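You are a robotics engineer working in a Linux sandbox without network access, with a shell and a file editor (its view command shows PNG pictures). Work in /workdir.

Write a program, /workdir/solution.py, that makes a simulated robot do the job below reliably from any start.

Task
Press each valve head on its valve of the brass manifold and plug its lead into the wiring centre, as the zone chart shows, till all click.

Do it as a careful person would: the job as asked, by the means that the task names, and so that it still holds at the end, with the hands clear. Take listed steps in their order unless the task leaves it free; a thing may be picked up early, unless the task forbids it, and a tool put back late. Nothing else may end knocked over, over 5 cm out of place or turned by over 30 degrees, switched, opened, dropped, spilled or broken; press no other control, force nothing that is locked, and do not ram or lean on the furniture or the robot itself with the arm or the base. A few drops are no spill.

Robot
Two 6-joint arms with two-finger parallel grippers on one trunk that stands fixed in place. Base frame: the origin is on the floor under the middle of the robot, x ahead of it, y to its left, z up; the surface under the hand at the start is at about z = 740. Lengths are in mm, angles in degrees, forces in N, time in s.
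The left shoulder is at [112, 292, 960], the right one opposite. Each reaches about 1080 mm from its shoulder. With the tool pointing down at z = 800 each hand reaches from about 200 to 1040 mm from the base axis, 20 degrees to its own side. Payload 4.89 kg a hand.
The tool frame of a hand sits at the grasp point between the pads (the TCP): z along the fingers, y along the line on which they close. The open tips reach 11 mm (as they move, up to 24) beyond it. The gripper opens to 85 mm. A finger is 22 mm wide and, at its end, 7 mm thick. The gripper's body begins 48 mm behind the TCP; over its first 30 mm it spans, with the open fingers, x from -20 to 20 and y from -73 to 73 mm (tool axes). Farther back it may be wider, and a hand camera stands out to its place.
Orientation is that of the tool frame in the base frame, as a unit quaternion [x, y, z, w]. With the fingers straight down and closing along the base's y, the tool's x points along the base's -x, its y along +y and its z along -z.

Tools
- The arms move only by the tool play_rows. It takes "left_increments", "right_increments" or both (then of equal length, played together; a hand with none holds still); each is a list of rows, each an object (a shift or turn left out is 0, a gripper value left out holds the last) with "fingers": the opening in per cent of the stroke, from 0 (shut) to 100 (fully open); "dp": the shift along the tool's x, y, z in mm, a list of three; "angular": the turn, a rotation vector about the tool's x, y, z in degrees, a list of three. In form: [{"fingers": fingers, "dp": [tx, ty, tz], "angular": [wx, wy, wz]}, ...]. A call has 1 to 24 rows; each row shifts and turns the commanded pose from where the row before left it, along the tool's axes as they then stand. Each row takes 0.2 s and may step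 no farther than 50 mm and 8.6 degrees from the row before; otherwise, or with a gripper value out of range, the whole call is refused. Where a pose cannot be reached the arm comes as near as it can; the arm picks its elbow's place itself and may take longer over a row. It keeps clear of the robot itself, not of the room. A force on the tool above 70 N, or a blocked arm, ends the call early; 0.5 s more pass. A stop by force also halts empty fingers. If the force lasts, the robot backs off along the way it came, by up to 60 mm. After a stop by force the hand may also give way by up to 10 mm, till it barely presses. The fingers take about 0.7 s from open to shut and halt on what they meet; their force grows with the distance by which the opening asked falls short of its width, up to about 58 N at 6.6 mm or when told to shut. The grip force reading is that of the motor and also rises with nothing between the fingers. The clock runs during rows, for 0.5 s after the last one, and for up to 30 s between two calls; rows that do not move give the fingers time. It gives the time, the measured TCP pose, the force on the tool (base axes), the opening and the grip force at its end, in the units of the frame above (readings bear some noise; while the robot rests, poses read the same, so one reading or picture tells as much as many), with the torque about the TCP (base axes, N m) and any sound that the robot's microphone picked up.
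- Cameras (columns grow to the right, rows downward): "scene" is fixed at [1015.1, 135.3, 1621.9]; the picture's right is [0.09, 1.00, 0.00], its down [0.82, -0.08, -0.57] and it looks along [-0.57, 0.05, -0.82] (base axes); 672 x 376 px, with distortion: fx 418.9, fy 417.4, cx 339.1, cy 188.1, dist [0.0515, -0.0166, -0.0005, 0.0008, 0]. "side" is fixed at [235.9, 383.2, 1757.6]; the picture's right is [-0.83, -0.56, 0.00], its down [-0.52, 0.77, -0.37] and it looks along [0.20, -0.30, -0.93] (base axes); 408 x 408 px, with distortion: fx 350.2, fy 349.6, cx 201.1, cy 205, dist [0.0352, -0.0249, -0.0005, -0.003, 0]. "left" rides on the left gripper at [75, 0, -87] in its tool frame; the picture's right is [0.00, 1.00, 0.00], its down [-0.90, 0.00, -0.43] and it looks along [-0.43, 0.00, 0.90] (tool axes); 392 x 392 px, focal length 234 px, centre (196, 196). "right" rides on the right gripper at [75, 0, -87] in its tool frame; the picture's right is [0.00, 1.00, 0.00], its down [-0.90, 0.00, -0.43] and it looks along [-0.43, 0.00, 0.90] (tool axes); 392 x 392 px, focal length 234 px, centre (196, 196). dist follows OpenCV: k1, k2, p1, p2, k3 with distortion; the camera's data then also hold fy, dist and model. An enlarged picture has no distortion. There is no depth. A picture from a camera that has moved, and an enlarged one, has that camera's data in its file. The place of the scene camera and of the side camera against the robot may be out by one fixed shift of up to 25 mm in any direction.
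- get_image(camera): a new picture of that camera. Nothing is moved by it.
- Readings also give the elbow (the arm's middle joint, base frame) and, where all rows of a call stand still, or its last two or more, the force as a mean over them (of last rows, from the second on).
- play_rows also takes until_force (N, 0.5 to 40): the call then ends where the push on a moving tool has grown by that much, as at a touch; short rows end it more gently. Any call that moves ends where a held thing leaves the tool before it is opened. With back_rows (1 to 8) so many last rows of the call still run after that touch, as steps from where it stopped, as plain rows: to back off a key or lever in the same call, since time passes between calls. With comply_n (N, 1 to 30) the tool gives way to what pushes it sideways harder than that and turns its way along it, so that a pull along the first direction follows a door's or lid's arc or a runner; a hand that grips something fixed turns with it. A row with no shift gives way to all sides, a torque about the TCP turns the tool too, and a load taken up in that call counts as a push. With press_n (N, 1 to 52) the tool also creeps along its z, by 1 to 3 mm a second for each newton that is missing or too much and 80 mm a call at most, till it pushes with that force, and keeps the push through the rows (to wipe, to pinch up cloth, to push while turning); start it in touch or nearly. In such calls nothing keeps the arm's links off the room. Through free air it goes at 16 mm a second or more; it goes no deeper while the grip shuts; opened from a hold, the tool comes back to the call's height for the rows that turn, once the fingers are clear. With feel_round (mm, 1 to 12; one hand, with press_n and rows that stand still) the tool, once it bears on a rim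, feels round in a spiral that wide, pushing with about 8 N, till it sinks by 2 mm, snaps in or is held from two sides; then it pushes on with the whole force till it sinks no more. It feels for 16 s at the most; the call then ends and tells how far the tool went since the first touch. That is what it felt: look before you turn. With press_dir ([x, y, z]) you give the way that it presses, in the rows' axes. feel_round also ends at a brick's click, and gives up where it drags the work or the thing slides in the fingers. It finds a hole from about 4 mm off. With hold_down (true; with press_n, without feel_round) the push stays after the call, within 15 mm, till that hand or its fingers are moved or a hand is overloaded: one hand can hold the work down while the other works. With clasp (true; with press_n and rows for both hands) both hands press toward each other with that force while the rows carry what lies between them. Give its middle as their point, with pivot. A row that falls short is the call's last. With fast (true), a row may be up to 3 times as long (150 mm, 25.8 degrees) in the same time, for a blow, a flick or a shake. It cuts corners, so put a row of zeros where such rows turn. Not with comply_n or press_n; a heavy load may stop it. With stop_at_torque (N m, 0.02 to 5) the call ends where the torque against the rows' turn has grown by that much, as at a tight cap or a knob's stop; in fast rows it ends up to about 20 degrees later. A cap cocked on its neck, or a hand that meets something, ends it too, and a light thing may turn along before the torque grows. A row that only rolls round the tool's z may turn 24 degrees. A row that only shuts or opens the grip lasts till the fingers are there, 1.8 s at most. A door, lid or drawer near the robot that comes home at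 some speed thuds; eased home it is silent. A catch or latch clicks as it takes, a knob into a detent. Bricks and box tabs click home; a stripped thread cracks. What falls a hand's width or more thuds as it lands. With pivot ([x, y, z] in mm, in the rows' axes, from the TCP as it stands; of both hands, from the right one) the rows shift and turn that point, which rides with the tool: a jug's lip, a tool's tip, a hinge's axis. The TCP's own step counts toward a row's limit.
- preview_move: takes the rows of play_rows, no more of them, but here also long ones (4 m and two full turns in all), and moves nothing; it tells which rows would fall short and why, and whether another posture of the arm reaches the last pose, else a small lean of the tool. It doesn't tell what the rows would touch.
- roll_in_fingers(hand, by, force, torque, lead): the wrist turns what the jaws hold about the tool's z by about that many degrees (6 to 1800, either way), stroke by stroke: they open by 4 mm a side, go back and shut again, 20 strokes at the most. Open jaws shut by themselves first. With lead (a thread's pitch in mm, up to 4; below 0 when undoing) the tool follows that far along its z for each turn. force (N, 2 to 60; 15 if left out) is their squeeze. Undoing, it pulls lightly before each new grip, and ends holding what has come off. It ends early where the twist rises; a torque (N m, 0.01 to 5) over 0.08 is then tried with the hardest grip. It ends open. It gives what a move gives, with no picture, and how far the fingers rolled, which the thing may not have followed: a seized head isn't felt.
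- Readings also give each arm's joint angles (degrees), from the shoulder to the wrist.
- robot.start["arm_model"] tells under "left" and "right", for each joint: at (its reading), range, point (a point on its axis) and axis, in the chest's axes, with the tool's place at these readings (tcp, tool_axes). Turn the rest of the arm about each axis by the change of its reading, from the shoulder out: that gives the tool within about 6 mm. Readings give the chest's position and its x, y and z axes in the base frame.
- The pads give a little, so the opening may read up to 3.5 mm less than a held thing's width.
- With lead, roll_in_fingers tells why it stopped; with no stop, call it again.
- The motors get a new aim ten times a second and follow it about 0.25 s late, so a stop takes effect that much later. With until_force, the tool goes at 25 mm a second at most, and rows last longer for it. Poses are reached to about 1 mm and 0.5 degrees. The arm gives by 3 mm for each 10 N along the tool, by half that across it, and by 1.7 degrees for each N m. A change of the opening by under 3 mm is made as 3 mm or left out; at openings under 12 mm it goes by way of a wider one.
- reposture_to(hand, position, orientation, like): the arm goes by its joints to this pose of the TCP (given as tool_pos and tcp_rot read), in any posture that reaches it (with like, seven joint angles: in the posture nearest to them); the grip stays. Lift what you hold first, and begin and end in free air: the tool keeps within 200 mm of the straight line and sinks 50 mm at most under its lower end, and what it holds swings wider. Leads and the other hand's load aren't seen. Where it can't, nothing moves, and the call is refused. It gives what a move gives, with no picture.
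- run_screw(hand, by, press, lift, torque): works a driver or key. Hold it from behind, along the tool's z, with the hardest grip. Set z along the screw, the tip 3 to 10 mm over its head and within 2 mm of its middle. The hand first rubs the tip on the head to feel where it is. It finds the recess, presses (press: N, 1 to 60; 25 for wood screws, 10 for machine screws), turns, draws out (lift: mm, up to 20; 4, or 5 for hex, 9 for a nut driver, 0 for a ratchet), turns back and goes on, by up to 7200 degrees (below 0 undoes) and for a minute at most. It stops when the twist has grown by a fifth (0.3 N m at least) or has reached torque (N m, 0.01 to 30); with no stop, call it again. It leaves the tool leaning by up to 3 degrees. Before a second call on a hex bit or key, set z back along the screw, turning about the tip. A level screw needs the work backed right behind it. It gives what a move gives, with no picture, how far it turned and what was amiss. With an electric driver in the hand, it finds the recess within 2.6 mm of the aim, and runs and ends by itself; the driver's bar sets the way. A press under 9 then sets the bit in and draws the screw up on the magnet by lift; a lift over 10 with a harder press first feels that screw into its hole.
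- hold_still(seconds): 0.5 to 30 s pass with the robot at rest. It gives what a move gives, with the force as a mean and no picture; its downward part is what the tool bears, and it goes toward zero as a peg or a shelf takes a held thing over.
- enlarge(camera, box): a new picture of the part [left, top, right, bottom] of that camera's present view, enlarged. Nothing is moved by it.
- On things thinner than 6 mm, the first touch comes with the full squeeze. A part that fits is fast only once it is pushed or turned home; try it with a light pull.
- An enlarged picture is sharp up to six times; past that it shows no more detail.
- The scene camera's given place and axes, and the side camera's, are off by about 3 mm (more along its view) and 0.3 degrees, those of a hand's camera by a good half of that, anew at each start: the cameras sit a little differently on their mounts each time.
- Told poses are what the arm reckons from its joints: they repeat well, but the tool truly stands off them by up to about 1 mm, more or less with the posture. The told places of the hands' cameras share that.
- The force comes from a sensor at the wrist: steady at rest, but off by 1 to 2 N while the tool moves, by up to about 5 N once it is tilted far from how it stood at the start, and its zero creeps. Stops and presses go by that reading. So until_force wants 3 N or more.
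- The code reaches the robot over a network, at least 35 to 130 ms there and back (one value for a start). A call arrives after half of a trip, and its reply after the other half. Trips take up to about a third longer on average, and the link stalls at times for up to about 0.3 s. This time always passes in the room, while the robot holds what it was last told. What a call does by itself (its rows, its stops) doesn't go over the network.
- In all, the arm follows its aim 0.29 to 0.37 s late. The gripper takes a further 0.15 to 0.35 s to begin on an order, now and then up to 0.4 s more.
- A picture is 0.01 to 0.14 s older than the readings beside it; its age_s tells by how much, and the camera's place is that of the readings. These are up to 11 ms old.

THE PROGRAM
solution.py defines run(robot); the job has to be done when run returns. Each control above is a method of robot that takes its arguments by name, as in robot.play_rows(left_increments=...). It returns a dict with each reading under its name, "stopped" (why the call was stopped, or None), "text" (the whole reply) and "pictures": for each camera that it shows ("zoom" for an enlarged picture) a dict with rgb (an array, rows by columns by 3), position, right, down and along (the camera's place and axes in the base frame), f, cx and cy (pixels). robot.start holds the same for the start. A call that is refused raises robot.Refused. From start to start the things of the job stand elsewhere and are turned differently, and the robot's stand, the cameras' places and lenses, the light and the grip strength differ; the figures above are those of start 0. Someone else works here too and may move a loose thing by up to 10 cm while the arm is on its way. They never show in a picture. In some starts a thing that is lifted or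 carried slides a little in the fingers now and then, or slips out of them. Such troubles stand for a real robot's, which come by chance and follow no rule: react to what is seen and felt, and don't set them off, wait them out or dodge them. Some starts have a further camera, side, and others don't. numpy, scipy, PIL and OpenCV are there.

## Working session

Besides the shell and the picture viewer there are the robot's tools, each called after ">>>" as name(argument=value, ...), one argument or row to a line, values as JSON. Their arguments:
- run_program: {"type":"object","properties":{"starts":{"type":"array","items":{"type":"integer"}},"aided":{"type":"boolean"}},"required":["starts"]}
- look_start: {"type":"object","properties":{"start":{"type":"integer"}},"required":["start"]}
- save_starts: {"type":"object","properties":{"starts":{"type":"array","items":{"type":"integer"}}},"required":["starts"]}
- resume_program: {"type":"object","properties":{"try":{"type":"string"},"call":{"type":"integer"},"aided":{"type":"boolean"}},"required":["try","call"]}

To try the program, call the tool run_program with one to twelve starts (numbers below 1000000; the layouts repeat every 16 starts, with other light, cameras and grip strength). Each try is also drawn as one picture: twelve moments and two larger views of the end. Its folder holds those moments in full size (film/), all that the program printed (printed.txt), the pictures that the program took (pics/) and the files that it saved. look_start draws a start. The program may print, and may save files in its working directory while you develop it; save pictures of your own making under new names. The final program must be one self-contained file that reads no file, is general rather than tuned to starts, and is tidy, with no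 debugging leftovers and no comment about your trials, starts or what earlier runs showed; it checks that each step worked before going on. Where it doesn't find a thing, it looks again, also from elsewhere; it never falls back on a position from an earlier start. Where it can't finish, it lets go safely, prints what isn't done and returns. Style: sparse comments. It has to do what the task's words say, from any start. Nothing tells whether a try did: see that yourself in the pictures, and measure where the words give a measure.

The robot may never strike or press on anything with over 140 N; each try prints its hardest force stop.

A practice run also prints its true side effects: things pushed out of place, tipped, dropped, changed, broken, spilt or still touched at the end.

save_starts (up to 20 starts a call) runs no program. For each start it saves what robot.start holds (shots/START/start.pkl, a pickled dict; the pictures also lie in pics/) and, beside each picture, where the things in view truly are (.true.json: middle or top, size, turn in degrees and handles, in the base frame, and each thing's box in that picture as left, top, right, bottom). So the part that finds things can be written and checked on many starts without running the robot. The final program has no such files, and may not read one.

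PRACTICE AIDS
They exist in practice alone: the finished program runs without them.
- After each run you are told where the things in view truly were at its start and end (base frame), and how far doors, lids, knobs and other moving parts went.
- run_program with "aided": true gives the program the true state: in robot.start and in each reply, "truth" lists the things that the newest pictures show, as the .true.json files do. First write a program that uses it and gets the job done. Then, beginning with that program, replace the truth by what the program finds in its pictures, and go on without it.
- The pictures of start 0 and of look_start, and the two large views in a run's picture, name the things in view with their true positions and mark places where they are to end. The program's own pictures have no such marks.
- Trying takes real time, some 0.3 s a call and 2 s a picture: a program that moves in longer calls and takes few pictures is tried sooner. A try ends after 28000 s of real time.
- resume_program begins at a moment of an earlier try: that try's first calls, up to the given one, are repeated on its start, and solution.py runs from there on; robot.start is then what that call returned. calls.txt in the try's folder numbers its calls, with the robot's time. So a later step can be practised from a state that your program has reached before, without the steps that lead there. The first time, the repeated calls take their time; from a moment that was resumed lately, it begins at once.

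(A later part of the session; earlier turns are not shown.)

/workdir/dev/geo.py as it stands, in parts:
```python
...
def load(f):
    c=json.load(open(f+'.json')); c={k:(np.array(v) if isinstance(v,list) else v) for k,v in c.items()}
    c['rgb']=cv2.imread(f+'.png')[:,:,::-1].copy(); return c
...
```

```bash
cd /workdir; ls; wc src/*; cat src/a_core.py
```

```text
dev
pics
runs
shots
solution.py
src
start0
tmp
  276  1353 11265 src/a_core.py
  277  1628 13735 src/b_vision.py
  138   924  6949 src/c_fixtures.py
  691  3905 31949 total
"""Presses the valve heads onto the manifold and plugs their leads into the wiring centre, as the chart shows."""
import itertools

import cv2
import numpy as np
from scipy.optimize import least_squares, linear_sum_assignment, minimize
from scipy.spatial import cKDTree
from scipy.spatial.transform import Rotation

X, Y, Z = np.eye(3)
TABLE = 740.0
COLOURS = ('green', 'red', 'blue', 'yellow')

HEAD_RADIUS, HEAD_LENGTH, CAP_LENGTH = 21.3, 52.0, 15.0
PLUG_WIDTH, PLUG_LENGTH, PIN_LENGTH = 16.0, 28.0, 10.0
VALVE_RADIUS, VALVE_PITCH, VALVE_TOP, VALVE_SEAT = 15.0, 62.5, TABLE + 97, TABLE + 90
SOCKET_PITCH, SOCKET_HEIGHT, BOX_TOP, BOARD_TOP = 50.0, TABLE + 45, TABLE + 80, TABLE + 18

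STROKE = 85.0
CAMERA_PLACE = np.array([75.0, 0.0, -87.0])
CAMERA_AXES = np.array([[0.0, -0.9026, -0.4305], [1.0, 0.0, 0.0], [0.0, -0.4305, 0.9026]])
TRAVEL_HEIGHT = TABLE + 195


class Setback(Exception):
    """A step did not work and has to be planned afresh."""


# ---------------------------------------------------------------- geometry

def unit(v):
    v = np.asarray(v, float)
    return v / np.linalg.norm(v, axis=-1, keepdims=True)


def cross(a, b):
    return np.array([a[1] * b[2] - a[2] * b[1], a[2] * b[0] - a[0] * b[2], a[0] * b[1] - a[1] * b[0]])


def frame(z, x):
    z = unit(z)
    x = unit(x - z * (x @ z))
    return np.column_stack([x, cross(z, x), z])


def turn(axis, degrees):
    return Rotation.from_rotvec(unit(axis) * degrees, degrees=True).as_matrix()


def heading(degrees):
    return np.array([np.cos(np.radians(degrees)), np.sin(np.radians(degrees)), 0.0])


def bearing(v):
    return np.degrees(np.arctan2(v[1], v[0]))


def wrap(degrees):
    return (degrees + 180.0) % 360.0 - 180.0


def angle_about(axis, a, b):
    return np.degrees(np.arctan2(axis @ cross(a, b), a @ b))


def angle_between(R0, R1):
    return np.degrees(np.arccos(np.clip((np.trace(R0.T @ R1) - 1) / 2, -1, 1)))


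def at_height(p, z):
    return np.array([p[0], p[1], z])


def camera_pose(place, target, yaw=0.0):
    """The tool pose that puts the hand camera at place, looking at target, with the fingers toward yaw."""
    along = unit(np.asarray(target, float) - place)
    right = unit(cross(heading(yaw) + Z * (along @ heading(yaw)), along))
    R = np.column_stack([right, cross(along, right), along]) @ CAMERA_AXES.T
    R = frame(R[:, 2], R[:, 0])
    return place - R @ CAMERA_PLACE, R


# ---------------------------------------------------------------- arms

class Chain:
    """Closed-form inverse kinematics of an arm, in the posture that it starts in."""

    def __init__(self, model, chest, axes):
        used = [i for i, axis in enumerate(model['axis']) if np.any(axis)]
        points = chest + np.array(model['point'])[used] @ axes
        spins = np.array(model['axis'])[used] @ axes
        tcp, R = chest + model['tcp'] @ axes, (model['tool_axes'] @ axes).T
        side, offsets = spins[1], (points - points[0]) @ spins[1]
        flat = points - np.outer(offsets, side)
        self.base = flat[1]
        self.upper, self.fore = np.linalg.norm(flat[2] - flat[1]), np.linalg.norm(flat[3] - flat[2])
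        self.fore_offset, self.wrist_offset = offsets[3], (tcp - points[0]) @ side
        self.hand = (tcp - points[4]) @ R[:, 2]
        self.wrist = np.linalg.norm(tcp - self.hand * R[:, 2] - points[4])
        self.limits = np.array(model['range'])[used]
        angles, spin_axes, _ = self._solve(tcp, R)
        self.signs = np.sign(np.sum(spins * spin_axes, axis=1))
        self.zero = np.array(model['at'])[used] - self.signs * angles

    def _solve(self, p, R):
        z = R[:, 2]
        centre = p - self.hand * z
        reach = np.hypot(*(centre - self.base)[:2])
        if reach < abs(self.wrist_offset) + 40:
            return None
        swing = bearing(centre - self.base) - np.degrees(np.arcsin(self.wrist_offset / reach))
        ahead, side = heading(swing), heading(swing + 90)
        link = unit(cross(z, side))
        knuckle = centre - self.wrist * link
        out, up = (knuckle - self.base) @ ahead, knuckle[2] - self.base[2]
        span = np.hypot(out, up)
        cosine = (span ** 2 + self.upper ** 2 - self.fore ** 2) / (2 * span * self.upper)
        if abs(cosine) >= 1:
            return None
        rise = np.arctan2(up, out) + np.arccos(cosine)
        upper = ahead * np.cos(rise) + Z * np.sin(rise)
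        fore = unit(ahead * out + Z * up - self.upper * upper)
        angles = np.array([swing, angle_about(side, Z, upper), angle_about(side, upper, fore),
                           angle_about(side, fore, link), angle_about(link, side, z), angle_about(z, link, R[:, 0])])
        elbow = self.base + self.upper * upper + self.fore_offset * side
        return angles, np.array([Z, side, side, side, link, z]), (elbow, elbow + self.fore * fore, knuckle, centre)

    def joints(self, p, R):
        """Joint angles and the places of elbow and wrist joints, or None out of reach."""
        solved = self._solve(p, R)
        if solved is None:
            return None
        middle = self.limits.mean(axis=1)
        return middle + wrap(self.zero + self.signs * solved[0] - middle), solved[2]

    def slack(self, q):
        """Degrees left to the nearest joint stop, straight elbow or straight wrist."""
        return min((q - self.limits[:, 0]).min(), (self.limits[:, 1] - q).min(), q[2] - 18, 70 - abs(q[4] - 90))

    def route(self, start, goal, step=45.0, swing=7.5):
        """Poses along a straight line, with the wrist rolling the way that its stops allow."""
        (p0, R0), (p1, R1) = start, goal
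        ends = [self.joints(*start), self.joints(*goal)]
        if ends[0] is None or ends[1] is None:
            return None
        roll0, roll1 = ends[0][0][5], ends[1][0][5]
        count = max(1, int(np.ceil(max(np.linalg.norm(p1 - p0) / step, angle_between(R0, R1) / swing))))
        while True:
            poses = [start]
            for share in np.arange(1, count) / count:
                p = p0 + share * (p1 - p0)
                R = frame(R0[:, 2] + share * (R1[:, 2] - R0[:, 2]), poses[-1][1][:, 0])
                solved = self.joints(p, R)
                if solved is None:
                    return None
                poses.append((p, R @ turn(Z, self.signs[5] * (roll0 + share * (roll1 - roll0) - solved[0][5]))))
            poses.append(goal)
            widest = max(angle_between(a[1], b[1]) for a, b in zip(poses, poses[1:]))
            if widest <= swing + 0.5:
                return poses[1:]
            if count > 150:
                return None
            count = int(count * min(widest / swing, 3)) + 1


class Arm:
    def __init__(self, link, side):
        self.link, self.side = link, side
        start = link.robot.start
        self.chain = Chain(start['arm_model'][side], np.array(start['chest position']), np.array(start['chest axes']))
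        self.aim = self.pose
        self.camera_fix = np.zeros(6)
        self.white = np.ones(3)

    def read(self, name):
        return np.array(self.link.state[f'{self.side}_{name}'], float)

    @property
    def pose(self):
        return self.read('tool_pos'), Rotation.from_quat(self.read('tcp_rot')).as_matrix()

    @property
    def width(self):
        return float(self.read('gripper_width'))

    @property
    def force(self):
        return self.read('contact_force')

    def play(self, rows, **options):
        return self.link.play(**{self.side + '_increments': rows}, **options)

    def follow(self, poses, opening=None, loaded=False, **options):
        """Runs through the poses; returns why the arm was stopped, or None."""
        for first in range(0, len(poses), 24):
            rows = []
            for p, R in poses[first:first + 24]:
                p0, R0 = self.aim
                rows.append({'dp': (R0.T @ (p - p0)).tolist(),
                             'angular': Rotation.from_matrix(R0.T @ R).as_rotvec(degrees=True).tolist()})
                self.aim = p, R
            if opening is not None:
                rows[0]['fingers'] = 100 * min(opening / STROKE, 1.0)
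            stopped = self.play(rows, **options)['stopped']
            if stopped:
                self.aim = self.pose
                return stopped
        if not loaded:
            # Rows add to the robot's own aim, which is not reported, so the copy here is drawn toward the reading.
            (p0, R0), (p1, R1) = self.aim, self.pose
            share = 0.35 if np.linalg.norm(p1 - p0) < 2 and angle_between(R0, R1) < 1 else 1.0
            drift = Rotation.from_matrix(R0.T @ R1).as_rotvec()
            self.aim = p0 + share * (p1 - p0), R0 @ Rotation.from_rotvec(share * drift).as_matrix()
        return None

    def move(self, *goals, step=45.0, swing=7.5, **options):
        poses = [self.aim]
        for goal in goals:
            leg = self.chain.route(poses[-1], goal, step, swing)
            if leg is None:
                raise Setback('a pose is out of reach')
            poses += leg
        return self.follow(poses[1:], **options)

    def shift(self, offset, **options):
        return self.move((self.aim[0] + offset, self.aim[1]), **options)

    def reach(self, *goals, **options):
        """A move through free air that has to arrive."""
        for _ in range(3):
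            if self.move(*goals, **options):
                raise Setback('the arm was stopped on its way')
            p, R = self.pose
            miss = np.linalg.norm(p - goals[-1][0])
            if miss < 2 and angle_between(R, goals[-1][1]) < 1.2:
                return
            if miss > 25:
                break
            goals = goals[-1:]
        raise Setback('the arm fell short')

    def travel(self, p, R, **options):
        """Goes to a pose by way of a height that clears all that is on the bench."""
        p0, R0 = self.aim
        goals = [(at_height(p0, TRAVEL_HEIGHT), R0)] if p0[2] < TRAVEL_HEIGHT - 1 else []
        goals += [(at_height(p, TRAVEL_HEIGHT), R)] if p[2] < TRAVEL_HEIGHT - 1 else []
        self.reach(*goals, (p, R), **options)

    def grip(self, opening):
        self.play([{'fingers': 100 * min(opening / STROKE, 1.0)}])

    def look(self, target=None, span=None):
        """A picture from the hand camera: the whole view, or span mm of it about the target."""
        robot = self.link.robot
        if target is None:
            return View(robot.get_image(camera=self.side)['pictures'][self.side], self)
        p, R = self.pose
        x, y, depth = (R @ CAMERA_AXES).T @ (target - p - R @ CAMERA_PLACE)
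        half = float(np.clip(117 * span / depth, 33, 196))
        u, v = np.clip(196 + 234 * np.array([x, y]) / depth, half, 392 - half)
        box = [int(round(edge)) for edge in (u - half, v - half, u + half, v + half)]
        return View(robot.enlarge(camera=self.side, box=box)['pictures']['zoom'], self)


class Link:
    """The robot with its latest readings and the sounds heard so far."""

    def __init__(self, robot):
        self.robot, self.state, self.sounds = robot, robot.start, []

    def play(self, **arguments):
        self.state = self.robot.play_rows(**arguments)
        if self.state.get('heard'):
            self.sounds.append(str(self.state['heard']))
        return self.state
```

```bash
cd /workdir; cat src/b_vision.py
```

```text
# ---------------------------------------------------------------- pictures

def ramp(value, low, high):
    return np.clip((value - low) / (high - low), 0, 1)


def finger_reach(opening):
    return 24.5 - 13.0 * (min(opening, STROKE) / STROKE) ** 2.8


def box_corners(low, high):
    return np.array(list(itertools.product(*zip(low, high))), float)


def gripper_parts(opening):
    """Corners of the convex parts of the gripper that its own camera sees, in the tool frame."""
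    tip, half = finger_reach(opening), opening / 2
    parts = [box_corners((-20, -45, -85), (20, 45, -47))]
    for side in (-1, 1):
        parts.append(box_corners((-12, side * (half - 0.5), tip - 42), (12, side * (half + 14), tip + 1)))
        parts.append(np.vstack([box_corners((-20, side * half, tip - 60), (20, side * (half + 35), tip - 36)),
                                box_corners((-20, side * 5, -85), (20, side * 75, -70))]))
    return parts


class View:
    """A hand camera's picture, with how well each pixel suits each colour."""

    def __init__(self, picture, arm):
        self.picture, self.arm = picture, arm
        self.rgb = np.asarray(picture['rgb'], np.float32) / 255
        self.f, self.centre = picture['f'], np.array([picture['cx'], picture['cy']]) - 0.5
        self.tool, self.opening = arm.pose, arm.width
        self.adjust(arm.camera_fix)
        self.clear = 1 - self.outline([self.tool[0] + part @ self.tool[1].T for part in gripper_parts(self.opening)])
        self._shades = None

    def adjust(self, fix):
        axes = np.column_stack([self.picture[name] for name in ('right', 'down', 'along')])
        self.place = self.picture['position'] + axes @ fix[:3]
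        self.axes = axes @ Rotation.from_rotvec(fix[3:], degrees=True).as_matrix()

    def project(self, points):
        local = (points - self.place) @ self.axes
        return self.centre + self.f * local[..., :2] / np.maximum(local[..., 2:], 5)

    def rays(self, pixels):
        flat = (np.asarray(pixels, float) - self.centre) / self.f
        return np.concatenate([flat, np.ones_like(flat[..., :1])], axis=-1) @ self.axes.T

    def on_level(self, pixels, z):
        rays = self.rays(pixels)
        return self.place + rays * (z - self.place[2]) / np.minimum(rays[..., 2:], -1e-3)

    def sample(self, image, points, outside=0.0):
        pixels = self.project(points).astype(np.float32)
        return cv2.remap(image, pixels, None, cv2.INTER_LINEAR, borderValue=(outside,) * 3)

    def outline(self, parts):
        """The pixels that convex parts, each given by its corners, cover."""
        mask = np.zeros(self.rgb.shape[:2], np.uint8)
        for corners in parts:
            pixels = np.clip(self.project(corners), -2000, 2000)
            cv2.fillConvexPoly(mask, cv2.convexHull(np.round(pixels * 8).astype(np.int32)), 1, shift=3)
        return mask.astype(np.float32)

    @property
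    def shades(self):
        if self._shades is None:
            clipped = ramp(self.rgb.min(axis=2, keepdims=True), 0.8, 0.95)
            gain = (1 - clipped) / self.arm.white.astype(np.float32) + clipped
            hue, saturation, value = cv2.split(cv2.cvtColor(cv2.GaussianBlur(self.rgb * gain, (0, 0), 0.6),
                                                            cv2.COLOR_RGB2HSV))
            lit = ramp(value, 0.07, 0.14)

            def tint(middle, spread, least):
                return ramp(abs(wrap(hue - middle)), spread * 1.4, spread) * ramp(saturation, least, least + 0.12) * lit

            self._shades = {'green': tint(135, 35, 0.22), 'red': tint(352, 18, 0.32), 'blue': tint(222, 22, 0.27),
                            'yellow': tint(48, 11, 0.52), 'value': value,
                            'white': ramp(saturation, 0.24, 0.14) * ramp(value, 0.16, 0.28)}
        return self._shades


def level_grid(middle, half_x, half_y, step, z):
    xs, ys = np.meshgrid(np.arange(-half_x, half_x, step), np.arange(-half_y, half_y, step), indexing='ij')
    return np.stack([middle[0] + xs, middle[1] + ys, np.full(xs.shape, z)], axis=-1)


def white_point(views):
    """The colour cast of a camera, from the white and grey things that it shows."""
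    pixels = np.vstack([cv2.blur(view.rgb, (3, 3))[view.clear > 0] for view in views])
    pixels = pixels[(pixels.max(axis=1) < 0.97) & (pixels.min(axis=1) > 0.4)]
    tints = pixels / pixels.mean(axis=1, keepdims=True)
    white = np.ones(3)
    for width in (0.15, 0.09, 0.06):
        near = np.abs(tints - white).max(axis=1) < width
        if near.sum() > 200:
            white = np.median(tints[near], axis=0)
    return white


def calibrate(views, middle):
    """The shift and turn of a hand camera on its mount that makes the bench's grain agree between its views."""
    grid = level_grid(middle, 150, 170, 1.0, TABLE)
    maps, valid = [], []
    for view in views:
        grey = view.sample(view.rgb.mean(axis=2), grid)
        detail = cv2.GaussianBlur(grey, (0, 0), 1.2) - cv2.GaussianBlur(grey, (0, 0), 5)
        spread = np.sqrt(cv2.GaussianBlur(detail ** 2, (0, 0), 10)) + 0.003
        maps.append(np.clip(128 + 40 * detail / spread, 0, 255).astype(np.uint8))
        bare = view.clear * (sum(view.shades[colour] for colour in COLOURS) < 0.3)
        valid.append(cv2.erode((view.sample(bare, grid) > 0.99).astype(np.uint8), np.ones((25, 25), np.uint8)))
    pairs = []
    for i, j in itertools.combinations(range(len(views)), 2):
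        corners = cv2.goodFeaturesToTrack(maps[i], 120, 0.05, 10, mask=valid[i] & valid[j], blockSize=9)
        if corners is None:
            continue
        moved, found, error = cv2.calcOpticalFlowPyrLK(maps[i], maps[j], corners, None, winSize=(23, 23), maxLevel=1)
        good = (found[:, 0] > 0) & (error[:, 0] < 20) & (np.linalg.norm(moved - corners, axis=2)[:, 0] < 10)
        spots = [grid[0, 0] + np.column_stack([c[good, 0, ::-1], np.zeros(good.sum())]) for c in (corners, moved)]
        pairs.append((views[i], views[i].project(spots[0]), views[j], views[j].project(spots[1])))
    if sum(len(pair[1]) for pair in pairs) < 25:
        return np.zeros(6)

    def misfit(fix):
        for view in views:
            view.adjust(fix)
        gaps = [(a.on_level(pa, TABLE) - b.on_level(pb, TABLE))[:, :2].ravel() for a, pa, b, pb in pairs]
        gaps = np.concatenate(gaps)
        return np.concatenate([np.arcsinh(gaps / 0.3) * 0.5, fix / np.array([2, 2, 3, 0.12, 0.12, 0.12])])

    fix = least_squares(misfit, np.zeros(6), loss='soft_l1').x
    misfit(fix)
    return fix


# ---------------------------------------------------------------- shapes

def patches(label, points, normals, area, weight=1.0):
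    points = np.reshape(points, (-1, 3))
    return [(label, points, np.broadcast_to(normals, points.shape), np.full(len(points), area * weight))]


def spread(low, high, step):
    count = max(1, int(round(abs(high - low) / step)))
    return low + (np.arange(count) + 0.5) * (high - low) / count, abs(high - low) / count


def lathe(label, start, end, step, weight=1.0):
    """Patches of the surface swept by the line from start to end, each a (radius, z), about the z axis."""
    (r0, z0), (r1, z1) = start, end
    length = np.hypot(r1 - r0, z1 - z0)
    found = []
    for share in spread(0, 1, step / length)[0]:
        radius = r0 + share * (r1 - r0)
        angles, arc = spread(0, 2 * np.pi, min(step / radius, 1.0))
        out = np.column_stack([np.cos(angles), np.sin(angles), 0 * angles])
        found += patches(label, out * radius + Z * (z0 + share * (z1 - z0)), (out * (z1 - z0) + Z * (r0 - r1)) / length,
                         arc * radius * spread(0, length, step)[1], weight)
    return found


def block(label, low, high, step, weight=1.0):
    found = []
    for axis, side in itertools.product(range(3), (-1, 1)):
        spans = [spread(a, b, step) for a, b in zip(low, high)]
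        spans[axis] = np.array([high[axis] if side > 0 else low[axis]]), 1.0
        points = np.array(list(itertools.product(*(span[0] for span in spans))))
        found += patches(label, points, side * np.eye(3)[axis], np.prod([span[1] for span in spans]), weight)
    return found


def band(label, half_x, half_y, width, z, step, weight=1.0, middle=0.0):
    """A flat frame about a rectangle."""
    points = level_grid((middle + step / 2, step / 2), half_x + width, half_y + width, step, z).reshape(-1, 3)
    outside = (abs(points[:, 0] - middle) > half_x) | (abs(points[:, 1]) > half_y)
    return patches(label, points[outside], Z, step ** 2, weight)


def moved(parts, offset):
    return [(label, points + offset, normals, areas) for label, points, normals, areas in parts]


class Shape:
    """A convex thing as patches of surface; a label says what colour a patch has, 'own' being the thing's."""

    def __init__(self, step, *parts):
        self.step, self.groups = step, {}
        found = sum(parts, [])
        for label in dict.fromkeys(part[0] for part in found):
            self.groups[label] = [np.concatenate([part[k] for part in found if part[0] == label]).astype(np.float32)
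                                  for k in (1, 2, 3)]


def head_shape(step):
    low, high, radius = -HEAD_LENGTH / 2, HEAD_LENGTH / 2, HEAD_RADIUS
    seam = high - CAP_LENGTH
    return Shape(step, lathe('white', (0, low), (radius, low), step, 0.3),
                 lathe('white', (radius, low), (radius, seam), step, 0.5),
                 lathe('own', (radius, seam), (radius, high - 6), step),
                 lathe('own', (radius, high - 6), (radius - 4, high), step),
                 lathe('own', (radius - 4, high), (0, high), step))


def plug_shape(step):
    half, end = PLUG_WIDTH / 2 - 0.3, PLUG_LENGTH / 2 - 0.3
    return Shape(step, block('own', (-half, -half, -end), (half, half, end), step),
                 lathe('own', (2.2, -end - 23), (2.2, -end - 11), step, 0.7),
                 lathe('white', (3, -end - 10), (4.5, -end - 3), step, 0.5),
                 lathe('white', (2.5, end + 3), (2.5, end + PIN_LENGTH), step, 0.3))


SHAPES = {'head': (head_shape(6.0), head_shape(2.5)), 'plug': (plug_shape(4.0), plug_shape(1.6))}


class Evidence:
    """Rates poses of a shape by the area, in mm2, over which some views agree with it rather than disagree."""

    def __init__(self, views, shape, colour=None, near=None, claimed=()):
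        """claimed lists (colour, corners) of other things: that colour counts for nothing where they are."""
        self.shape, self.views, self.maps = shape, views, []
        for view in views:
            shades = view.shades
            known = view.clear * (1 - np.minimum(1, sum(shades[c] for c in COLOURS if colour and c != colour)))
            distance = np.linalg.norm(view.place - near) if near is not None else view.place[2] - TABLE
            maps = {}
            for label in shape.groups:
                name = label.removeprefix('not ').replace('own', str(colour))
                agrees = 1 - 2 * shades[name] if label.startswith('not ') else 2 * shades[name] - 1
                agrees = np.minimum(agrees, 1 - view.outline([corners for c, corners in claimed if c == name]))
                maps[label] = cv2.GaussianBlur((agrees * known).astype(np.float32), (0, 0),
                                               max(0.4 * shape.step * view.f / distance, 0.5))
            self.maps.append(maps)

    def rate(self, places, turns, labels=None):
        """Scores for a batch of poses, and the score that a perfect match would have."""
        score, most = np.zeros(len(places)), np.zeros(len(places))
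        for view, maps in zip(self.views, self.maps):
            eyes = np.einsum('nij,ni->nj', turns, view.place - places).astype(np.float32)
            to_camera = (turns.transpose(0, 2, 1) @ view.axes).astype(np.float32)
            origins = ((places - view.place) @ view.axes).astype(np.float32)
            for label in labels or maps:
                points, normals, areas = self.shape.groups[label]
                local = points @ to_camera + origins[:, None]
                depth = np.maximum(local[..., 2:], 5)
                pixels = (view.centre + view.f * local[..., :2] / depth).astype(np.float32)
                seen = np.maximum(eyes @ normals.T - np.sum(points * normals, axis=1), 0) * areas
                seen *= depth.mean(axis=1) ** 2 / depth[..., 0] ** 2 / np.linalg.norm(local, axis=2)
                score += np.sum(seen * cv2.remap(maps[label], pixels, None, cv2.INTER_LINEAR), axis=1)
                most += seen.sum(axis=1)
        return score / len(self.views), most / len(self.views)

    def rate_many(self, places, turns):
        return np.concatenate([self.rate(places[k:k + 1500], turns[k:k + 1500])[0] for k in range(0, len(places), 1500)])

    def match(self, p, R, labels=None):
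        score, most = self.rate(p[None], R[None], labels)
        return float(score[0] / max(most[0], 1e-6))

    def climb(self, p, R, shifts, spins, stride, finest):
        """Improves a pose along the given directions and about the given axes; strides are in mm."""
        moves = np.array([[*s, 0, 0, 0] for s in shifts] + [[0, 0, 0, *s] for s in spins], float)
        mixes = [m for m in itertools.product((0, 1, -1), repeat=len(moves)) if np.count_nonzero(m) <= 2]
        moves = np.array(mixes) @ moves
        for _ in range(80):
            places = p + stride * moves[:, :3]
            turns = Rotation.from_rotvec(stride * moves[:, 3:]).as_matrix() @ R
            scores = self.rate(places, turns)[0]
            best = int(np.argmax(scores))
            p, R = places[best], turns[best]
            if best == 0:
                stride /= 2
                if stride < finest:
                    break
        return p, R, scores[best]
```

```bash
cd /workdir; cat src/c_fixtures.py; cat dev/off.py; cat dev/e6.py; cat dev/mont.py
```

```text
# ---------------------------------------------------------------- manifold, wiring centre and chart

VALVES = np.outer((1.5 - np.arange(4)) * VALVE_PITCH, Y) + Z * (VALVE_TOP - TABLE)
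SOCKETS = np.outer((1.5 - np.arange(4)) * SOCKET_PITCH, Y) + Z * (SOCKET_HEIGHT - TABLE)
BOX_DEPTH, BOX_HALF = 75.0, 120.0
CHART_HALF = np.array([150.0, 210.0])
CHART_TILT, CHART_MIDDLE = turn(Y, -60), TABLE + 139


def valve_shape(step, offsets=(np.zeros(3),)):
    disc = lathe('white', (VALVE_RADIUS - 2, 0), (0, 0), step) + lathe('white', (VALVE_RADIUS, -2), (VALVE_RADIUS - 2, 0), step)
    rim = lathe('not white', (VALVE_RADIUS + 10, -8), (VALVE_RADIUS + 3, -8), step, 0.7)
    return Shape(step, *(moved(disc + rim, offset) for offset in offsets))


def box_shape(step):
    top = BOX_TOP - TABLE
    return Shape(step, block('white', (0, -BOX_HALF, BOARD_TOP - TABLE), (BOX_DEPTH, BOX_HALF, top), step),
                 band('not white', BOX_DEPTH / 2 + 14, BOX_HALF + 6, 20, top / 2, step, 1.0, BOX_DEPTH / 2))


def chart_shape(step):
    face = level_grid((step / 2, step / 2), *CHART_HALF, step, 0.0)
    return Shape(step, patches('white', face, Z, step ** 2), band('not white', *CHART_HALF, 2 * step, 0.0, step, 2.0))


def find_fixed(views, make, steps, z, tilt=np.eye(3), middle=(650, 0), half=(280, 480), swing=24):
    """Searches a stretch of the bench for a large, upright thing; gives its place, axes and match."""
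    evidence = Evidence(views, make(steps[0]))
    places = level_grid(middle, *half, steps[0] * 1.2, z).reshape(-1, 3)
    best = []
    for yaw in np.arange(-swing, swing + 1, 8):
        R = turn(Z, yaw) @ tilt
        scores = evidence.rate_many(places, np.broadcast_to(R, (len(places), 3, 3)))
        best.append(evidence.climb(places[np.argmax(scores)], R, [X, Y], [Z / 100], steps[0] / 2, 1))
    p, R, _ = max(best, key=lambda fit: fit[2])
    evidence = Evidence(views, make(steps[1]))
    p, R, _ = evidence.climb(p, R, [X, Y], [Z / 100], 2, 0.2)
    return p, R, evidence.match(p, R)


def flatten(view, corner, across, down, size, scale):
    """A flat patch of the scene, seen square on: its brightness, and where that can be trusted."""
    columns, rows = np.meshgrid(*(np.arange(0.5, extent * scale) / scale for extent in size))
    points = corner + columns[..., None] * across + rows[..., None] * down
    return view.sample(view.shades['value'], points), points


def ink(value, reach):
    """How much darker than the paper about it each pixel is, from 0 to 1."""
    paper = cv2.morphologyEx(cv2.GaussianBlur(value, (0, 0), 1), cv2.MORPH_CLOSE, np.ones((reach, reach), np.uint8))
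    return np.clip(1 - value / np.maximum(paper, 0.05), 0, 1)


def marks(dark, least_height):
    """The boxes (left, top, right, bottom) of the letters in a strip, from left to right."""
    mask = (dark > 0.5 * np.percentile(dark, 99)).astype(np.uint8)
    boxes = [(x, y, x + w, y + h) for x, y, w, h, _ in cv2.connectedComponentsWithStats(mask)[2][1:]
             if h >= least_height and x > 0 and x + w < mask.shape[1]]
    return np.array(sorted(boxes)).reshape(-1, 4)


def cut_out(dark, boxes):
    """The writing in some boxes, brought to one size for comparing."""
    if not len(boxes):
        raise Setback('a piece of writing is not to be seen')
    (left, top), (right, bottom) = boxes[:, :2].min(axis=0), boxes[:, 2:].max(axis=0)
    word = cv2.resize(dark[top:bottom, left:right], (96, 32), interpolation=cv2.INTER_AREA)
    word = cv2.GaussianBlur(word, (0, 0), 1.5)
    return unit((word - word.mean()).ravel())


def pair_up(first, second):
    """For each piece of writing in first, the index of the one in second that reads the same."""
    likeness = np.array(first) @ np.array(second).T
    orders = sorted(itertools.permutations(range(4)), key=lambda order: -likeness[range(4), order].sum())
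    best, next_best = (likeness[range(4), order].sum() for order in orders[:2])
    if best < 2.0 or best - next_best < 0.25:
        raise Setback('the writing is not clear')
    return orders[0]


def read_chart(view, p, R):
    """The room word and the zone digit that the chart gives for each colour."""
    value, points = flatten(view, p + R @ [*CHART_HALF, 0], -R[:, 1], -R[:, 0], 2 * CHART_HALF[::-1], 2)
    dark, rows = ink(value, 25), {}
    for colour in COLOURS:
        dot = cv2.blur(view.sample(view.shades[colour], points)[:, :200], (41, 41))
        if dot.max() < 0.6:
            raise Setback('the chart is not to be seen')
        row = int(np.nonzero(dot > 0.8 * dot.max())[0].mean())
        strip = dark[max(row - 42, 0):row + 42]
        letters = marks(strip, 18)
        if len(letters) < 3:
            raise Setback('the chart is not to be seen')
        words = np.split(letters, np.nonzero(letters[1:, 0] - letters[:-1, 2] > 24)[0] + 1)
        room = min(words, key=lambda word: abs(word[0, 0] + word[-1, 2] - strip.shape[1]))
        rows[colour] = cut_out(strip, room), cut_out(strip, letters[-1:])
    return rows


def read_label(view, valve, R):
    value, points = flatten(view, valve + R @ [-16, 31, -21], -R[:, 1], -Z, (62, 28), 4)
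    paper = view.sample(view.shades['white'], points) * ramp(value, 0.55 * value.max(), 0.65 * value.max()) > 0.5
    paper = cv2.morphologyEx(paper.astype(np.uint8), cv2.MORPH_CLOSE, np.ones((21, 21), np.uint8))
    lead = view.sample(sum(view.shades[colour] for colour in COLOURS), points)
    dark = ink(value, 25) * cv2.erode(paper, np.ones((5, 5), np.uint8)) * (1 - np.minimum(lead, 1) * (value > 0.3))
    return cut_out(dark, marks(dark, 22))


def read_digit(view, socket, R):
    dark = ink(flatten(view, socket + R @ [0, 16, 34], -R[:, 1], -Z, (32, 26), 4)[0], 25)
    return cut_out(dark, marks(dark, 40))


def sight_socket(view, socket, R, slack):
    """The middle of the round hole near socket, or None."""
    value, points = flatten(view, socket + R @ [0, slack + 8, slack + 8], -R[:, 1], -Z, (2 * slack + 16,) * 2, 5)
    dark = ink(value, 51)
    hole = (np.hypot(*np.mgrid[-27:28, -27:28]) < 17).astype(np.float32)
    _, likeness, _, (column, row) = cv2.minMaxLoc(cv2.matchTemplate(dark, hole, cv2.TM_CCOEFF_NORMED))
    patch = np.s_[row:row + 55, column:column + 55]
    if likeness < 0.65 or dark[patch].max() < 0.3:
        return None
    weights = ramp(dark[patch] / dark[patch].max(), 0.3, 0.6)
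    middle = np.tensordot(weights, points[patch], 2) / weights.sum()
    return view.on_level(view.project(middle), SOCKET_HEIGHT)


def fit_row(spots, layout):
    """The place and axes of a fixture from the sighted spots, by index, of a row on it."""
    seen, known = np.array(list(spots.values())), layout[list(spots)]
    R = turn(Z, bearing(((seen - seen.mean(axis=0)) * (known - known.mean(axis=0))[:, 1:2]).sum(axis=0)) - 90)
    p = at_height((seen - known @ R.T).mean(axis=0), TABLE)
    if np.abs(seen - p - known @ R.T).max() > 2.5:
        raise Setback('the row does not fit')
    return p, R

import pickle,glob,sys,time
for f in sorted(glob.glob('/workdir/src/[a-y]_*.py')): exec(compile(open(f).read(),f,'exec'))
np.set_printoptions(precision=1,suppress=True,linewidth=200)
class FakeArm:
    def __init__(s): s.camera_fix=np.zeros(6); s.white=np.ones(3)
def mk(v,arms):
    a=arms[v['side']]; a.pose=v['pose']; a.width=v['width']; w=View(v['pic'],a); w.tag=v['tag']; w.side=v['side']; return w
def dataset(s,cal=True):
    V,T,_=pickle.load(open(f'/workdir/runs/007_start{s}/views.pkl','rb'))
    arms={k:FakeArm() for k in('left','right')}
    for k,g in(('left',1),('right',-1)):
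        arms[k].white=white_point([mk(v,arms) for v in V if v['side']==k and v['tag'] in('over','cal')])
        if cal: arms[k].camera_fix=calibrate([mk(v,arms) for v in V if v['side']==k and v['tag']=='cal'],np.array([450,g*130,740.]))
    return [mk(v,arms) for v in V],T,arms
def paint(v):
    s=v.shades; out=np.zeros(v.rgb.shape,'f4')
    for k,c in dict(green=(0,1,0),red=(0,0,1),blue=(1,.3,0),yellow=(0,1,1),white=(.7,.7,.7)).items(): out+=s[k][...,None]*np.array(c,'f4')
    out=out*(.4+.6*v.clear[...,None]); out[...,0]+=.25*(1-v.clear)
    return (np.clip(out,0,1)*255).astype('u1')[::-1,::-1].copy()
def raw(v): return (v.rgb[::-1,::-1,::-1]*255).astype('u1').copy()
import pickle
class View:
    all=[]
    def __init__(s,pic,arm):
        View.all.append(dict(pic=pic,side=arm.side,pose=arm.pose,width=arm.width,tag=TAG[0],q=arm.read('joint angles'),qm=arm.chain.joints(*arm.pose)[0]))
TAG=['']
def run(robot):
    link=Link(robot); A={s:Arm(link,s) for s in('left','right')}
    truth={t['name']:t for t in robot.start['truth']}
    park={s:(np.array([330,g*620,1080.]),frame(-Z,-X)) for s,g in(('left',1),('right',-1))}
    A['right'].travel(*park['right'])
    for s,g in(('left',1),('right',-1)):
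        a=A[s]
        TAG[0]='over'
        for y in (g*300,g*20):
            c=np.array([560,y,1200.]); a.travel(*camera_pose(c,c-Z)); a.look()
        TAG[0]='cal'
        for yaw in (0,-85,85):
            c=np.array([450,g*130,TABLE]); a.travel(*camera_pose(c-heading(yaw)*120+Z*290,c+heading(yaw)*40,yaw)); a.look()
        if s=='left':
            TAG[0]='chart'
            a.travel(*camera_pose(np.array([400,50,1130.]),[860,50,1020])); a.look()
        for t in robot.get_image(camera='scene')['truth']: truth[t['name']]=t
        for n,t in truth.items():
            if ('head' in n and s=='left') or ('plug' in n and s=='right'):
                c=np.array(t['centre']); TAG[0]=n
                for off in ([0,0,270],[-110,-g*70,250]):
                    try: a.travel(*camera_pose(c+off,c)); a.look(c,150)
                    except Setback as e: print(n,e)
        a.travel(*park[s])
    pickle.dump((View.all,truth,robot.get_image(camera='scene')['truth']),open('views.pkl','wb'))
import sys,cv2,numpy as np
# usage: mont.py out cols scale rot files...
out,cols,sc,rot=sys.argv[1],int(sys.argv[2]),float(sys.argv[3]),int(sys.argv[4])
ims=[]
for f in sys.argv[5:]:
    i=cv2.imread(f)
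    if rot: i=i[::-1,::-1]
    i=cv2.resize(i,None,fx=sc,fy=sc,interpolation=cv2.INTER_CUBIC if sc>1 else cv2.INTER_AREA)
    cv2.putText(i,f.split('/')[-1][:-4],(3,12),0,0.45,(255,0,255),1)
    ims.append(i)
H=max(i.shape[0] for i in ims);W=max(i.shape[1] for i in ims)
ims=[cv2.copyMakeBorder(i,0,H-i.shape[0],0,W-i.shape[1],0) for i in ims]
while len(ims)%cols: ims.append(np.zeros_like(ims[0]))
cv2.imwrite(out,np.vstack([np.hstack(ims[k:k+cols]) for k in range(0,len(ims),cols)]))
```

View /workdir/start0/pics/000_scene.png

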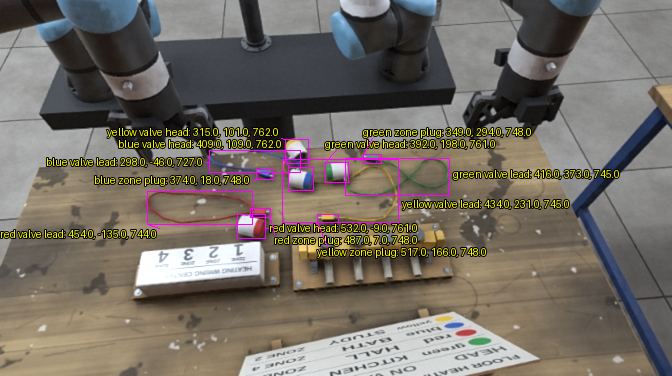

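```bash
cd /workdir; ls tmp dev runs; ls runs/007_start16 runs/007_start16/pics; python3 - <<'E'
import pickle
V,T,T2=pickle.load(open('runs/007_start16/views.pkl','rb'))
for k,v in T.items(): print(k,v)
E
python3 dev/mont.py tmp/all_scene.png 4 0.72 0 $(for i in $(seq 0 15); do ls shots/$i/pics/*scene.png; done)
```

```text
dev:
base.py
e1.py
e2.py
e3.py
e4.py
e5.py
e6.py
geo.py
kin.py
mont.py
off.py

runs:
002_start0
003_start0
004_start0
005_start0
006_start0
007_start16
007_start17
007_start18
007_start19
007_start20
007_start21
007_start22
007_start23
007_start24
007_start25
007_start26
007_start27

tmp:
a.png
g.py
m.py
scenes0.png
scenes1.png
scenes2.png
scenes3.png
t.py
v.py
runs/007_start16:
calls.txt
film
film.png
pics
printed.txt
solution.py
views.pkl

runs/007_start16/pics:
000_left.json
000_left.png
000_right.json
000_right.png
000_scene.json
000_scene.png
000_side.json
000_side.png
003_left.json
003_left.png
006_left.json
006_left.png
008_left.json
008_left.png
011_left.json
011_left.png
014_left.json
014_left.png
016_left.json
016_left.png
017_scene.json
017_scene.png
019_zoom.json
019_zoom.png
022_zoom.json
022_zoom.png
024_zoom.json
024_zoom.png
026_zoom.json
026_zoom.png
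029_zoom.json
029_zoom.png
031_zoom.json
031_zoom.png
033_zoom.json
033_zoom.png
036_zoom.json
036_zoom.png
040_right.json
040_right.png
042_right.json
042_right.png
045_right.json
045_right.png
047_right.json
047_right.png
050_right.json
050_right.png
051_scene.json
051_scene.png
053_zoom.json
053_zoom.png
057_zoom.json
057_zoom.png
059_zoom.json
059_zoom.png
062_zoom.json
062_zoom.png
064_zoom.json
064_zoom.png
066_zoom.json
066_zoom.png
069_zoom.json
069_zoom.png
071_scene.json
071_scene.png
green valve lead {'name': 'green valve lead', 'centre': [416.0, 373.0, 745.0], 'corners': [[373.0, 473.0, 742.0], [419.0, 217.0, 756.0], [445.0, 227.0, 751.0], [436.0, 470.0, 742.0]], 'top_z': 756.0}
green valve head {'name': 'green valve head', 'centre': [392.0, 198.0, 761.0], 'size': [43.0, 43.0, 52.0], 'yaw': 1.0, 'tilt': 91, 'foot_top_z': [736.0, 787.0]}
green zone plug {'name': 'green zone plug', 'centre': [349.0, 294.0, 748.0], 'size': [16.0, 16.0, 48.0], 'yaw': 159.0, 'tilt': 90, 'foot_top_z': [740.0, 756.0]}
red valve lead {'name': 'red valve lead', 'centre': [454.0, -135.0, 744.0], 'corners': [[405.0, -250.0, 742.0], [441.0, -257.0, 744.0], [499.0, -16.0, 756.0], [464.0, -18.0, 750.0]], 'top_z': 756.0}
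red valve head {'name': 'red valve head', 'centre': [532.0, -9.0, 761.0], 'size': [43.0, 43.0, 52.0], 'yaw': 158.0, 'tilt': 90, 'foot_top_z': [736.0, 787.0]}
red zone plug {'name': 'red zone plug', 'centre': [487.0, 7.0, 748.0], 'size': [16.0, 16.0, 48.0], 'yaw': -2.0, 'tilt': 90, 'foot_top_z': [740.0, 756.0]}
blue valve lead {'name': 'blue valve lead', 'centre': [298.0, -46.0, 727.0], 'corners': [[235.0, -124.0, 672.0], [271.0, -140.0, 730.0], [376.0, 103.0, 764.0], [363.0, 105.0, 766.0]], 'top_z': 769.0}
blue valve head {'name': 'blue valve head', 'centre': [409.0, 109.0, 762.0], 'size': [43.0, 43.0, 52.0], 'yaw': -21.0, 'tilt': 90, 'foot_top_z': [738.0, 785.0]}
blue zone plug {'name': 'blue zone plug', 'centre': [374.0, 18.0, 748.0], 'size': [16.0, 16.0, 48.0], 'yaw': -28.0, 'tilt': 90, 'foot_top_z': [740.0, 756.0]}
yellow valve lead {'name': 'yellow valve lead', 'centre': [434.0, 231.0, 745.0], 'corners': [[347.0, 73.0, 763.0], [371.0, 69.0, 755.0], [524.0, 301.0, 742.0], [389.0, 325.0, 742.0]], 'top_z': 763.0}
yellow valve head {'name': 'yellow valve head', 'centre': [315.0, 101.0, 762.0], 'size': [43.0, 43.0, 52.0], 'yaw': 114.0, 'tilt': 90, 'foot_top_z': [739.0, 784.0]}
yellow zone plug {'name': 'yellow zone plug', 'centre': [517.0, 166.0, 748.0], 'size': [16.0, 16.0, 48.0], 'yaw': 175.0, 'tilt': 90, 'foot_top_z': [740.0, 756.0]}
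zone chart {'name': 'zone chart', 'centre': [855.0, 201.0, 876.0], 'size': [420.0, 172.0, 273.0], 'yaw': -84.0, 'tilt': 0, 'foot_top_z': [740.0, 1013.0]}
```

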